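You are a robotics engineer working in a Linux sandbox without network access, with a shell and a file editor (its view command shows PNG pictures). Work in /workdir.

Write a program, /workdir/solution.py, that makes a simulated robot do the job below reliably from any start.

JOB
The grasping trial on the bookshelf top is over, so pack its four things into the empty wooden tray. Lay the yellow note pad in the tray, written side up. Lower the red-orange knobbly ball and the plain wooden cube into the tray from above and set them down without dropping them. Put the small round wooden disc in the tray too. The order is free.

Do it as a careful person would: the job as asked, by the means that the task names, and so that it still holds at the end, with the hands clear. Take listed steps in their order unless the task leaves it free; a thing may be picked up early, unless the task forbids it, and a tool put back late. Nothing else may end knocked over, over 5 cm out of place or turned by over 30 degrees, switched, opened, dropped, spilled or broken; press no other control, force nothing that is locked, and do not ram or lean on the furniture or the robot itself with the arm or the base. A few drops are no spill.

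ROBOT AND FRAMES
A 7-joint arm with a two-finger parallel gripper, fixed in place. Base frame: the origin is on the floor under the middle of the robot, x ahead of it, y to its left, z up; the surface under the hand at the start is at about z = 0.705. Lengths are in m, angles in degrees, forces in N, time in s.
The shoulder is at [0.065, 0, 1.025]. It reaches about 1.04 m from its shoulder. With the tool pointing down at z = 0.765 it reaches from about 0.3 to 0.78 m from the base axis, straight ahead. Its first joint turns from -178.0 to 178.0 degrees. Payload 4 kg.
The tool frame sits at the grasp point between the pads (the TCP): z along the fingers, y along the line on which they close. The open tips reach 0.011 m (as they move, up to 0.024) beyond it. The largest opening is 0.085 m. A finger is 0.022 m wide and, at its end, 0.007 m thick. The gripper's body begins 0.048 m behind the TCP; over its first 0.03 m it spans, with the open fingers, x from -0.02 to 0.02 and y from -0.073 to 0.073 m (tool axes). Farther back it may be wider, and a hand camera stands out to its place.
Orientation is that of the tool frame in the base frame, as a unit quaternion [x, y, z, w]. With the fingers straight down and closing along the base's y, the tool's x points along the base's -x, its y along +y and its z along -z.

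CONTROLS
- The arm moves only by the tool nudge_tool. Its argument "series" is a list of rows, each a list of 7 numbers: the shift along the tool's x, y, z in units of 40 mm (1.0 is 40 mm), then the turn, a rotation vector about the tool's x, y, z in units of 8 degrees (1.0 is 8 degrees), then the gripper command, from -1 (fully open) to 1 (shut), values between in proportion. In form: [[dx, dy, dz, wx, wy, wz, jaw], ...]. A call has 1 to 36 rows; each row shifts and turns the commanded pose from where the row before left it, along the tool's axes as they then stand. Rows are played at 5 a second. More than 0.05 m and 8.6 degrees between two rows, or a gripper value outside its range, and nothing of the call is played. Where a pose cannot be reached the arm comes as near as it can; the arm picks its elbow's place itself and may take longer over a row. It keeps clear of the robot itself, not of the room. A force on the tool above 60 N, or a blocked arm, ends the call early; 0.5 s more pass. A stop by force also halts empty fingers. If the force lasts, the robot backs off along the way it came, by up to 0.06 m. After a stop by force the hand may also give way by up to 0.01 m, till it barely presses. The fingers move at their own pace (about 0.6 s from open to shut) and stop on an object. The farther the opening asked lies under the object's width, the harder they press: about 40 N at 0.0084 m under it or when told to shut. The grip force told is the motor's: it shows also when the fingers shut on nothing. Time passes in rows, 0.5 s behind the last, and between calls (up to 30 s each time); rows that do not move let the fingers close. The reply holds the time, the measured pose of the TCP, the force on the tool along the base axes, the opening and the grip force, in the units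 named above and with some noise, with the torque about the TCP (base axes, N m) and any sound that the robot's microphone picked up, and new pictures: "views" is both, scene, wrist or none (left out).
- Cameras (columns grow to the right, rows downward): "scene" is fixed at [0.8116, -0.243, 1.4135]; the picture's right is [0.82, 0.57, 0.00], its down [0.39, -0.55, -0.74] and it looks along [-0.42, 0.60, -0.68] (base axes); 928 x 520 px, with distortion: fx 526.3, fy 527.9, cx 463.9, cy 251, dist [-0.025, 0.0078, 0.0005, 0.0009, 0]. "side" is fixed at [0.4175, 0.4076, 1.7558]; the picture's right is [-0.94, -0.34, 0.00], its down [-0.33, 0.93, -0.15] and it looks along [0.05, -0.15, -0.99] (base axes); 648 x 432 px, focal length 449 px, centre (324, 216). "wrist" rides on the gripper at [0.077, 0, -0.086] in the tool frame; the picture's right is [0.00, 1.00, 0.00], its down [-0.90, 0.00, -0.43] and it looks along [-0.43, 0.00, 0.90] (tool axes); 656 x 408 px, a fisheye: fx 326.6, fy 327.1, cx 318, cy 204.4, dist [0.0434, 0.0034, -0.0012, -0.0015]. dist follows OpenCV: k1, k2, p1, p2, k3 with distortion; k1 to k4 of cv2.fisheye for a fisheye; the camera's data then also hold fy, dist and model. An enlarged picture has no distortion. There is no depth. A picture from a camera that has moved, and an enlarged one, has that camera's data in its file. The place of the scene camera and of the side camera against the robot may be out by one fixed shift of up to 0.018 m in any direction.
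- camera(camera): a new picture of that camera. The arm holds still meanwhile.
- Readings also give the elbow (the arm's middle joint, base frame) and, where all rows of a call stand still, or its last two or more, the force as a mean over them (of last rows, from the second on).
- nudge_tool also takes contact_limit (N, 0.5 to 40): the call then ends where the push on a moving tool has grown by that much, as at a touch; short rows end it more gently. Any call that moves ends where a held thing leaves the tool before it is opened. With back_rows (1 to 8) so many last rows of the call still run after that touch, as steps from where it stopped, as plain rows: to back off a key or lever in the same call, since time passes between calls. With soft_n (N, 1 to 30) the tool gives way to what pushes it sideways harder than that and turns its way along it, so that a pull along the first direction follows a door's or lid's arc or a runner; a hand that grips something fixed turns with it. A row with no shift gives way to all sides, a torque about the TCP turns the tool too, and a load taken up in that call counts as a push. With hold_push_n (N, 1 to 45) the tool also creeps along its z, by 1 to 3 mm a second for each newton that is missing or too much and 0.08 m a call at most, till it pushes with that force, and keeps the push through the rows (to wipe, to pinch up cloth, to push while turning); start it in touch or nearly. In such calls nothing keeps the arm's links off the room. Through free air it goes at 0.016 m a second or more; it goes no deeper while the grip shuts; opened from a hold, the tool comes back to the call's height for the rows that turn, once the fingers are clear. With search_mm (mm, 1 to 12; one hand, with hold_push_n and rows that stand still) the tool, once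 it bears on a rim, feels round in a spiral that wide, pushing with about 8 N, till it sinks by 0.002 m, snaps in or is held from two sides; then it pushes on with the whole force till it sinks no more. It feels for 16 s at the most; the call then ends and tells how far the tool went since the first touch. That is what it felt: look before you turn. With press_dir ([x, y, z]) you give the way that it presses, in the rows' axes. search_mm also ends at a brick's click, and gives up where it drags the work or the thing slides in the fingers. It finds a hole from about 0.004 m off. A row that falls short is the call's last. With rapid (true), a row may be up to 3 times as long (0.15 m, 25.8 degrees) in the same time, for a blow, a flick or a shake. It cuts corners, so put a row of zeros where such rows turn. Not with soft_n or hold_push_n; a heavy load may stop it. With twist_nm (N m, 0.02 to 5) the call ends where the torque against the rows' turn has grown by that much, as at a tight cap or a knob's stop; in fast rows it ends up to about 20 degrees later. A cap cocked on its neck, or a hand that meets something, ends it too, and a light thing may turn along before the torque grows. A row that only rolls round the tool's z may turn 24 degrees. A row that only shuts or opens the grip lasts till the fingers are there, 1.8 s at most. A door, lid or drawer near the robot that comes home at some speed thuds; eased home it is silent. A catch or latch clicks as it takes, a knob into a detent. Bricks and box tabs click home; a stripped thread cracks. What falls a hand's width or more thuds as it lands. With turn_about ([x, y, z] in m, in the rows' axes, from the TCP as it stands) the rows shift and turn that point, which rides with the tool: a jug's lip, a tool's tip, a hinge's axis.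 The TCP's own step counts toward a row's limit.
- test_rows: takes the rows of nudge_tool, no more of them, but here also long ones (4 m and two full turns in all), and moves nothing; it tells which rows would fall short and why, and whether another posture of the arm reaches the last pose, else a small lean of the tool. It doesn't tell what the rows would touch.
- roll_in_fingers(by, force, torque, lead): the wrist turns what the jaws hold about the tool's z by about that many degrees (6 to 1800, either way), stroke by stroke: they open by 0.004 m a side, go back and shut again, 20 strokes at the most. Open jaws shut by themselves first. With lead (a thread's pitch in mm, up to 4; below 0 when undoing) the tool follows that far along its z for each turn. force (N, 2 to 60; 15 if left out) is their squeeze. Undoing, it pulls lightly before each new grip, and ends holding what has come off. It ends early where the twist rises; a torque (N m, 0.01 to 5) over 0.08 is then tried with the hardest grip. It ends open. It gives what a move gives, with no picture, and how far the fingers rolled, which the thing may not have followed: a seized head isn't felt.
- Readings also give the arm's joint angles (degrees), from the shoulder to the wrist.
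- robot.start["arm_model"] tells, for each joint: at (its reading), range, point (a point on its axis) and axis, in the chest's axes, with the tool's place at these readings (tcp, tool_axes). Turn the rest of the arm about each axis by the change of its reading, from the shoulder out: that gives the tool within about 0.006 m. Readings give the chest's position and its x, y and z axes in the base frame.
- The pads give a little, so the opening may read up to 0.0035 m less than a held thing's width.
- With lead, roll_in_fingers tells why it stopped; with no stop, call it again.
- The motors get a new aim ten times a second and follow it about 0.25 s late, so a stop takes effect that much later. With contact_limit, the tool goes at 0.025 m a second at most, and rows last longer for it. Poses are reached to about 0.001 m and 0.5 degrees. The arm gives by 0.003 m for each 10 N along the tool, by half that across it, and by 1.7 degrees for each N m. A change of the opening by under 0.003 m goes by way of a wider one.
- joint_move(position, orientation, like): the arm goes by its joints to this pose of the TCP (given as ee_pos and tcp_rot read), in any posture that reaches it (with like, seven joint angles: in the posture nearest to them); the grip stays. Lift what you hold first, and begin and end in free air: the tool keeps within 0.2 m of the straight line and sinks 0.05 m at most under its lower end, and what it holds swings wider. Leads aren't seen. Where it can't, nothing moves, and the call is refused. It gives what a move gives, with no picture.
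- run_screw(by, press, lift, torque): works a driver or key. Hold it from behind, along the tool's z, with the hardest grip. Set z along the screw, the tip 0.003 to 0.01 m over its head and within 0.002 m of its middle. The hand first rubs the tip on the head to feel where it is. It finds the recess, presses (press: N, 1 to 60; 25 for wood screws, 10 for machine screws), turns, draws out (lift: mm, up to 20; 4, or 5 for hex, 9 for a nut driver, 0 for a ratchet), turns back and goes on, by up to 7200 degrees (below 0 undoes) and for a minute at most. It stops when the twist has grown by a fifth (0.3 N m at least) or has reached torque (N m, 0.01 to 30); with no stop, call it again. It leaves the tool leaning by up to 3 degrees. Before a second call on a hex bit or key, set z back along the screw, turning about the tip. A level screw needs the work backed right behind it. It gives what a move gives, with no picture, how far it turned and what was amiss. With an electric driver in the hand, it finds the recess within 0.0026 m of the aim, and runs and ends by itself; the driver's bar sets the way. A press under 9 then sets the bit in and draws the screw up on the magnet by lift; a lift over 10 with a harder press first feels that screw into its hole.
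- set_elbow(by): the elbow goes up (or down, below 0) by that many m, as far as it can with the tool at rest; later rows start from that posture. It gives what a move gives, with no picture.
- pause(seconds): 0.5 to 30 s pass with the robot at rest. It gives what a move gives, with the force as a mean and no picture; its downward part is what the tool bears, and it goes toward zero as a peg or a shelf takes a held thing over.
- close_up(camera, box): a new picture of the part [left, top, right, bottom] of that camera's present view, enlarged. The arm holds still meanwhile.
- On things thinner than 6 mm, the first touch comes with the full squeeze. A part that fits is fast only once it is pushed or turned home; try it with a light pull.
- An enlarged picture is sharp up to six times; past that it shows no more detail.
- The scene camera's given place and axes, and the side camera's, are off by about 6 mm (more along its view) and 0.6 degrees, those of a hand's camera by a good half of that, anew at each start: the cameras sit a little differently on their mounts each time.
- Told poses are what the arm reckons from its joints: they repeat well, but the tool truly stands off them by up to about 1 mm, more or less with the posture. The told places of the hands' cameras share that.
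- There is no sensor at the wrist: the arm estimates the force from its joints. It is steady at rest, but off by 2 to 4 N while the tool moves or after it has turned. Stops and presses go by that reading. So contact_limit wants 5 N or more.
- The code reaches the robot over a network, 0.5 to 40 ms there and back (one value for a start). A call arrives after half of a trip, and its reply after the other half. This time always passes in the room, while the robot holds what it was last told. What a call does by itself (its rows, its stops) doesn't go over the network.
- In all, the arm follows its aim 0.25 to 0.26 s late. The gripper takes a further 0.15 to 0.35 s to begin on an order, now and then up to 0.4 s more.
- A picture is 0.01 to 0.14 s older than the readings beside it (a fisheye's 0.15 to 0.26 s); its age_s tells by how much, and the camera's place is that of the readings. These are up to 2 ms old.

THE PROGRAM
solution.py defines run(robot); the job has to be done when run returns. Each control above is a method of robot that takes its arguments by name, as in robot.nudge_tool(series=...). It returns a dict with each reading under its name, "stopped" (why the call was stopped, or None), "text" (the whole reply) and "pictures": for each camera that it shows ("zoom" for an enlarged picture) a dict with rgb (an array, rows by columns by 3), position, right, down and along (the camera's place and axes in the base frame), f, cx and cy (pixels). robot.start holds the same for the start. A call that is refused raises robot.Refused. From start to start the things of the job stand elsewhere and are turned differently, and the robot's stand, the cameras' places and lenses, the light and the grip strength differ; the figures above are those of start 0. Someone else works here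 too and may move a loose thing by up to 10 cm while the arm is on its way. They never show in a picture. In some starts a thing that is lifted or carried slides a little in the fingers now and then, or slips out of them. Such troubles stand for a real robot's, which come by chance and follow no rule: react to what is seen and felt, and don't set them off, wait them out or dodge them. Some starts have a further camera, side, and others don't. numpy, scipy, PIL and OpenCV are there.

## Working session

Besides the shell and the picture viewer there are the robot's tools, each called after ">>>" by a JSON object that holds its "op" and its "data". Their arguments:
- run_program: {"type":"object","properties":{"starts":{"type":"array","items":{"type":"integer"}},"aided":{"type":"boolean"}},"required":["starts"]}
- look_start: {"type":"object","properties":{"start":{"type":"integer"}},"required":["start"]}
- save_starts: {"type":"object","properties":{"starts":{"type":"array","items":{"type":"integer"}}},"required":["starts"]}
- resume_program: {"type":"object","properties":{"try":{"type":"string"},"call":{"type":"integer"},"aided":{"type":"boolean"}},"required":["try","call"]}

Start 0 reads:
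t: 0.0
ee_pos: [0.0605, 0.4561, 1.0322]
tcp_rot: [0.0, 1.0, 0.0, 0.0]
contact_force: [0.0, 0.0, 0.0]
moment: [0.0, 0.0, 0.0]
opening: 0.0851
gripper_force: 0.0
joint angles: [87.3, 21.2, -3.6, 82.8, 1.3, 76.0, 89.0]
elbow: [0.0729, 0.151, 1.417]
chest position: [0.0001, -0.0001, 1.0247]
chest axes: [[1.0, 0.0, 0.0], [0.0, 1.0, 0.0], [0.0, 0.0, 1.0]]
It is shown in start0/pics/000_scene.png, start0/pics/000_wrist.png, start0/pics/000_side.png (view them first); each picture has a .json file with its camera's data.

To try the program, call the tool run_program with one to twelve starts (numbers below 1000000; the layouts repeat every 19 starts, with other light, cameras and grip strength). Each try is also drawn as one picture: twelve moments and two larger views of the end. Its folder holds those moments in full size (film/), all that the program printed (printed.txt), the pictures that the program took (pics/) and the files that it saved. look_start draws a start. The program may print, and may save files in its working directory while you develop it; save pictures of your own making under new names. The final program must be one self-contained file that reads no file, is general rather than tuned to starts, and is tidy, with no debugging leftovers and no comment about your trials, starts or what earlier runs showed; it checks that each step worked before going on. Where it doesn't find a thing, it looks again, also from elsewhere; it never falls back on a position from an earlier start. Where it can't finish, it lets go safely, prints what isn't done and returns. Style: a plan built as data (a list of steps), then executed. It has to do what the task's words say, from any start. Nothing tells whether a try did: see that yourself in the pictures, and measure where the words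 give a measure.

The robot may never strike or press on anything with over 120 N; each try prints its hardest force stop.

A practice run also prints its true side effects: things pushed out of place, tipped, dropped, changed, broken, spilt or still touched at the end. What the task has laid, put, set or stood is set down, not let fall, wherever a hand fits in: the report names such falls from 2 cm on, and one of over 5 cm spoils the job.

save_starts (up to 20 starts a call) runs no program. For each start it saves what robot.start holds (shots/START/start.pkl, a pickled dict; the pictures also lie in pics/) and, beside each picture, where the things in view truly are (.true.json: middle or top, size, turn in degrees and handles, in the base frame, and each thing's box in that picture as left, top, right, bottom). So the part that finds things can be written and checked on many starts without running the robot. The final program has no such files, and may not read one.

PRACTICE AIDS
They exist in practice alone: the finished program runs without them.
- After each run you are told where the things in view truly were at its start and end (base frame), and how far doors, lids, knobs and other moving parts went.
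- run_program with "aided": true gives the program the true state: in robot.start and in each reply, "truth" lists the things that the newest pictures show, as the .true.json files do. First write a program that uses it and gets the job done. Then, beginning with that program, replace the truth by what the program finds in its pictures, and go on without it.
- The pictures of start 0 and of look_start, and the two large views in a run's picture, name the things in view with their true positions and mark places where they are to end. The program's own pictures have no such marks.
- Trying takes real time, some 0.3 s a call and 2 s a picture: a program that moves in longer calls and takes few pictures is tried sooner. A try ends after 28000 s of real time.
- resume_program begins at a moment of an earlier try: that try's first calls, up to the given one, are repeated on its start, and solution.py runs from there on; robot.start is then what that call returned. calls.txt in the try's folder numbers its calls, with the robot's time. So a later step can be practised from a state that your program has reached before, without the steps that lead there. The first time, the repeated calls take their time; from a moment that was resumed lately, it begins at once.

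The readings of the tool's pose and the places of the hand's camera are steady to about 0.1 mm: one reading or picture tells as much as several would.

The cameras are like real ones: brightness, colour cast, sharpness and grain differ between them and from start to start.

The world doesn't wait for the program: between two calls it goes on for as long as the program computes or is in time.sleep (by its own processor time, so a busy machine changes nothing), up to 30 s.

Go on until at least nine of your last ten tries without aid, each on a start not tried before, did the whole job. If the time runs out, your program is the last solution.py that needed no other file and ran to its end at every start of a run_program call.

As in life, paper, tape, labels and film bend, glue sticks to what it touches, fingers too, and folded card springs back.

```bash
cd /workdir; ls -laR . | head -50; for f in start0/pics/*.json; do echo $f; cat $f; echo; done; nproc; python3 -V; python3 -c "import cv2, scipy, numpy; print(cv2.__version__, scipy.__version__, numpy.__version__)"; pip list 2>/dev/null
```

```text
.:
total 16
drwxr-xr-x  4 agent agent 4096 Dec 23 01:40 .
drwxr-xr-x 22 root  root  4096 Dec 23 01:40 ..
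drwxr-xr-x  2 agent agent 4096 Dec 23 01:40 pics
drwxr-xr-x  3 agent agent 4096 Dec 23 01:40 start0

./pics:
total 8
drwxr-xr-x 2 agent agent 4096 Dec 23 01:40 .
drwxr-xr-x 4 agent agent 4096 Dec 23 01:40 ..

./start0:
total 12
drwxr-xr-x 3 agent agent 4096 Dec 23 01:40 .
drwxr-xr-x 4 agent agent 4096 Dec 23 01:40 ..
drwxr-xr-x 2 agent agent 4096 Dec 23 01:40 pics

./start0/pics:
total 1588
drwxr-xr-x 2 agent agent   4096 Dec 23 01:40 .
drwxr-xr-x 3 agent agent   4096 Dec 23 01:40 ..
-rw-r--r-- 1 agent agent    273 Jan  1  1970 000_scene.json
-rw-r--r-- 1 agent agent 680916 Jan  1  1970 000_scene.png
-rw-r--r-- 1 agent agent    197 Jan  1  1970 000_side.json
-rw-r--r-- 1 agent agent 466049 Jan  1  1970 000_side.png
-rw-r--r-- 1 agent agent    273 Jan  1  1970 000_wrist.json
-rw-r--r-- 1 agent agent 451266 Jan  1  1970 000_wrist.png
start0/pics/000_scene.json
{"position": [0.8116, -0.243, 1.4135], "right": [0.8202, 0.5721, 0.0], "down": [0.3864, -0.5539, -0.7375], "along": [-0.422, 0.6049, -0.6753], "f": 526.3, "cx": 463.9, "cy": 251.0, "fy": 527.9, "dist": [-0.025, 0.0078, 0.0005, 0.0009, 0], "model": "radial", "age_s": 0.104}
start0/pics/000_side.json
{"position": [0.4175, 0.4076, 1.7558], "right": [-0.941, -0.3383, 0.0], "down": [-0.3342, 0.9297, -0.1546], "along": [0.0523, -0.1455, -0.988], "f": 448.7, "cx": 324.0, "cy": 216.0, "age_s": 0.096}
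start0/pics/000_wrist.json
{"position": [-0.0171, 0.4553, 1.1192], "right": [0.0003, 1.0, 0.0005], "down": [0.9028, -0.0006, 0.4301], "along": [0.4301, 0.0003, -0.9028], "f": 326.6, "cx": 318.0, "cy": 204.4, "fy": 327.1, "dist": [0.0434, 0.0034, -0.0012, -0.0015], "model": "fisheye", "age_s": 0.208}
2
Python 3.13.15
4.12.0 1.16.1 2.3.5
```

View /workdir/start0/pics/000_scene.png

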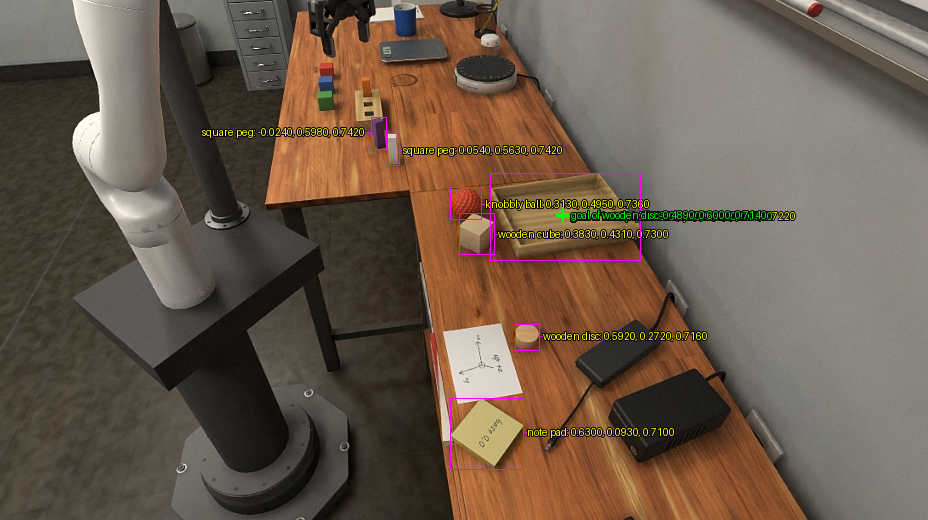

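View /workdir/start0/pics/000_wrist.png

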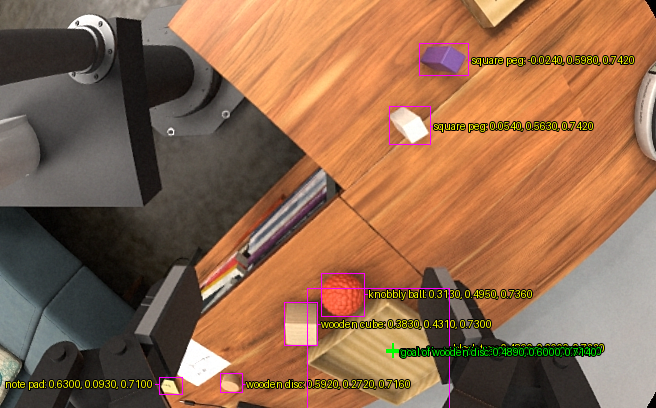

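View /workdir/start0/pics/000_side.png

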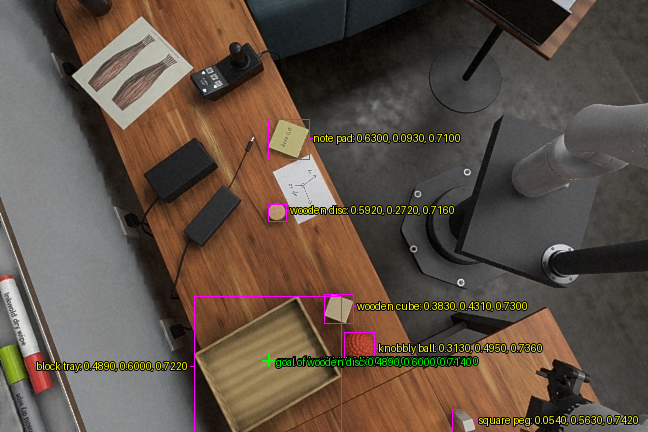

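>>> {"op": "save_starts", "data": {"starts": [0,1,2,3,4,5,6,7,8,9,10,11,12,13,14,15,16,17,18,19]}}

```text
shots/0: start.pkl, pics/000_scene.true.json, pics/000_wrist.true.json, pics/000_side.true.json
shots/1: start.pkl, pics/000_scene.true.json, pics/000_wrist.true.json, pics/000_side.true.json
shots/2: start.pkl, pics/000_scene.true.json, pics/000_wrist.true.json, pics/000_side.true.json
shots/3: start.pkl, pics/000_scene.true.json, pics/000_wrist.true.json, pics/000_side.true.json
shots/4: start.pkl, pics/000_scene.true.json, pics/000_wrist.true.json, pics/000_side.true.json
shots/5: start.pkl, pics/000_scene.true.json, pics/000_wrist.true.json, pics/000_side.true.json
shots/6: start.pkl, pics/000_scene.true.json, pics/000_wrist.true.json, pics/000_side.true.json
shots/7: start.pkl, pics/000_scene.true.json, pics/000_wrist.true.json, pics/000_side.true.json
shots/8: start.pkl, pics/000_scene.true.json, pics/000_wrist.true.json, pics/000_side.true.json
shots/9: start.pkl, pics/000_scene.true.json, pics/000_wrist.true.json, pics/000_side.true.json
shots/10: start.pkl, pics/000_scene.true.json, pics/000_wrist.true.json, pics/000_side.true.json
shots/11: start.pkl, pics/000_scene.true.json, pics/000_wrist.true.json, pics/000_side.true.json
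shots/12: start.pkl, pics/000_scene.true.json, pics/000_wrist.true.json, pics/000_side.true.json
shots/13: start.pkl, pics/000_scene.true.json, pics/000_wrist.true.json, pics/000_side.true.json
shots/14: start.pkl, pics/000_scene.true.json, pics/000_wrist.true.json, pics/000_side.true.json
shots/15: start.pkl, pics/000_scene.true.json, pics/000_wrist.true.json, pics/000_side.true.json
shots/16: start.pkl, pics/000_scene.true.json, pics/000_wrist.true.json, pics/000_side.true.json
shots/17: start.pkl, pics/000_scene.true.json, pics/000_wrist.true.json, pics/000_side.true.json
shots/18: start.pkl, pics/000_scene.true.json, pics/000_wrist.true.json, pics/000_side.true.json
shots/19: start.pkl, pics/000_scene.true.json, pics/000_wrist.true.json, pics/000_side.true.json
```

```bash
cd /workdir; ls -R shots/0; cat shots/0/pics/000_scene.true.json; echo; python3 -c "
import pickle
s=pickle.load(open('shots/0/start.pkl','rb'))
for k,v in s.items():
    if k=='pictures':
        for c,p in v.items():
            print(c,{kk:(vv if kk!='rgb' else vv.shape) for kk,vv in p.items()})
    else: print(k,repr(v))
"
```

```text
shots/0:
pics
start.pkl

shots/0/pics:
000_scene.json
000_scene.png
000_scene.true.json
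000_side.json
000_side.png
000_side.true.json
000_wrist.json
000_wrist.png
000_wrist.true.json
{"time_s": 0.0, "things": [{"name": "note pad", "centre": [0.63, 0.093, 0.71], "size": [0.076, 0.076, 0.011], "yaw": -91.0, "tilt": 0, "foot_top_z": [0.705, 0.716], "box": [450, 398, 523, 469]}, {"name": "block tray", "top": [0.489, 0.6, 0.71], "size": [0.24, 0.18], "yaw": 49.0}, {"name": "knobbly ball", "centre": [0.313, 0.495, 0.736], "corners": [[0.332, 0.521, 0.74], [0.286, 0.512, 0.74], [0.296, 0.468, 0.739], [0.339, 0.475, 0.735]], "top_z": 0.768, "box": [450, 187, 481, 219]}, {"name": "wooden cube", "centre": [0.383, 0.431, 0.73], "size": [0.05, 0.05, 0.05], "yaw": 90.0, "tilt": 0, "foot_top_z": [0.705, 0.755], "box": [459, 213, 494, 254]}, {"name": "wooden disc", "centre": [0.592, 0.272, 0.716], "size": [0.039, 0.039, 0.022], "yaw": -93.0, "tilt": 0, "foot_top_z": [0.705, 0.727], "box": [515, 324, 539, 350]}, {"name": "block tray", "centre": [0.489, 0.6, 0.722], "size": [0.26, 0.2, 0.035], "yaw": 49.0, "tilt": 0, "foot_top_z": [0.705, 0.74], "box": [490, 173, 640, 260]}, {"name": "square peg", "centre": [0.054, 0.563, 0.742], "size": [0.022, 0.022, 0.075], "yaw": -55.0, "tilt": 0, "foot_top_z": [0.705, 0.78], "box": [387, 133, 399, 165]}, {"name": "square peg", "centre": [-0.024, 0.598, 0.742], "size": [0.022, 0.022, 0.075], "yaw": -25.0, "tilt": 0, "foot_top_z": [0.705, 0.78], "box": [371, 117, 386, 149]}]}
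stopped None
text 't: 0.0\nee_pos: [0.0605, 0.4561, 1.0322]\ntcp_rot: [0.0, 1.0, 0.0, 0.0]\ncontact_force: [0.0, 0.0, 0.0]\nmoment: [0.0, 0.0, 0.0]\nopening: 0.0851\ngripper_force: 0.0\njoint angles: [87.3, 21.2, -3.6, 82.8, 1.3, 76.0, 89.0]\nelbow: [0.0729, 0.151, 1.417]\nchest position: [0.0001, -0.0001, 1.0247]\nchest axes: [[1.0, 0.0, 0.0], [0.0, 1.0, 0.0], [0.0, 0.0, 1.0]]'
t 0.0
ee_pos [0.0605, 0.4561, 1.0322]
tcp_rot [0.0, 1.0, 0.0, 0.0]
contact_force [0.0, 0.0, 0.0]
moment [0.0, 0.0, 0.0]
opening 0.0851
gripper_force 0.0
joint angles [87.3, 21.2, -3.6, 82.8, 1.3, 76.0, 89.0]
elbow [0.0729, 0.151, 1.417]
chest position [0.0001, -0.0001, 1.0247]
chest axes [[1.0, 0.0, 0.0], [0.0, 1.0, 0.0], [0.0, 0.0, 1.0]]
scene {'position': array([ 0.8116, -0.243 ,  1.4135]), 'right': array([0.8202, 0.5721, 0.    ]), 'down': array([ 0.3864, -0.5539, -0.7375]), 'along': array([-0.422 ,  0.6049, -0.6753]), 'f': 526.3, 'cx': 463.9, 'cy': 251.0, 'fy': 527.9, 'dist': array([-0.025 ,  0.0078,  0.0005,  0.0009,  0.    ]), 'model': 'radial', 'age_s': 0.104, 'rgb': (520, 928, 3)}
wrist {'position': array([-0.0171,  0.4553,  1.1192]), 'right': array([3.e-04, 1.e+00, 5.e-04]), 'down': array([ 9.028e-01, -6.000e-04,  4.301e-01]), 'along': array([ 4.301e-01,  3.000e-04, -9.028e-01]), 'f': 326.6, 'cx': 318.0, 'cy': 204.4, 'fy': 327.1, 'dist': array([ 0.0434,  0.0034, -0.0012, -0.0015]), 'model': 'fisheye', 'age_s': 0.208, 'rgb': (408, 656, 3)}
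side {'position': array([0.4175, 0.4076, 1.7558]), 'right': array([-0.941 , -0.3383,  0.    ]), 'down': array([-0.3342,  0.9297, -0.1546]), 'along': array([ 0.0523, -0.1455, -0.988 ]), 'f': 448.7, 'cx': 324.0, 'cy': 216.0, 'age_s': 0.096, 'rgb': (432, 648, 3)}
arm_model {'at': [87.3, 21.15, -3.61, 82.85, 1.33, 76.02, 89.0], 'range': [[-175.0, 175.0], [-126.0, 126.0], [-175.0, 175.0], [2.0, 145.0], [-175.0, 175.0], [-117.0, 117.0], [-175.0, 175.0]], 'point': [[0.06, 0.0, -0.1284], [0.0654, -0.0003, 0.0], [0.0753, 0.0753, 0.1962], [0.0725, 0.151, 0.3926], [0.0626, 0.3532, 0.3424], [0.0607, 0.456, 0.3169], [0.0604, 0.456, 0.1494]], 'axis': [[0.0, 0.0, 1.0], [-0.9989, 0.047, 0.0], [-0.017, -0.3604, -0.9326], [-0.9997, -0.0117, 0.0227], [0.0168, -0.9703, 0.2412], [-0.9999, -0.0173, 0.0002], [0.0002, -0.0004, 1.0]], 'slides': [False, False, False, False, False, False, False], 'tcp': [0.0604, 0.4561, 0.0074], 'tool_axes': [[-1.0, 0.0002, 0.0002], [0.0002, 1.0, 0.0004], [-0.0002, 0.0004, -1.0]]}
```

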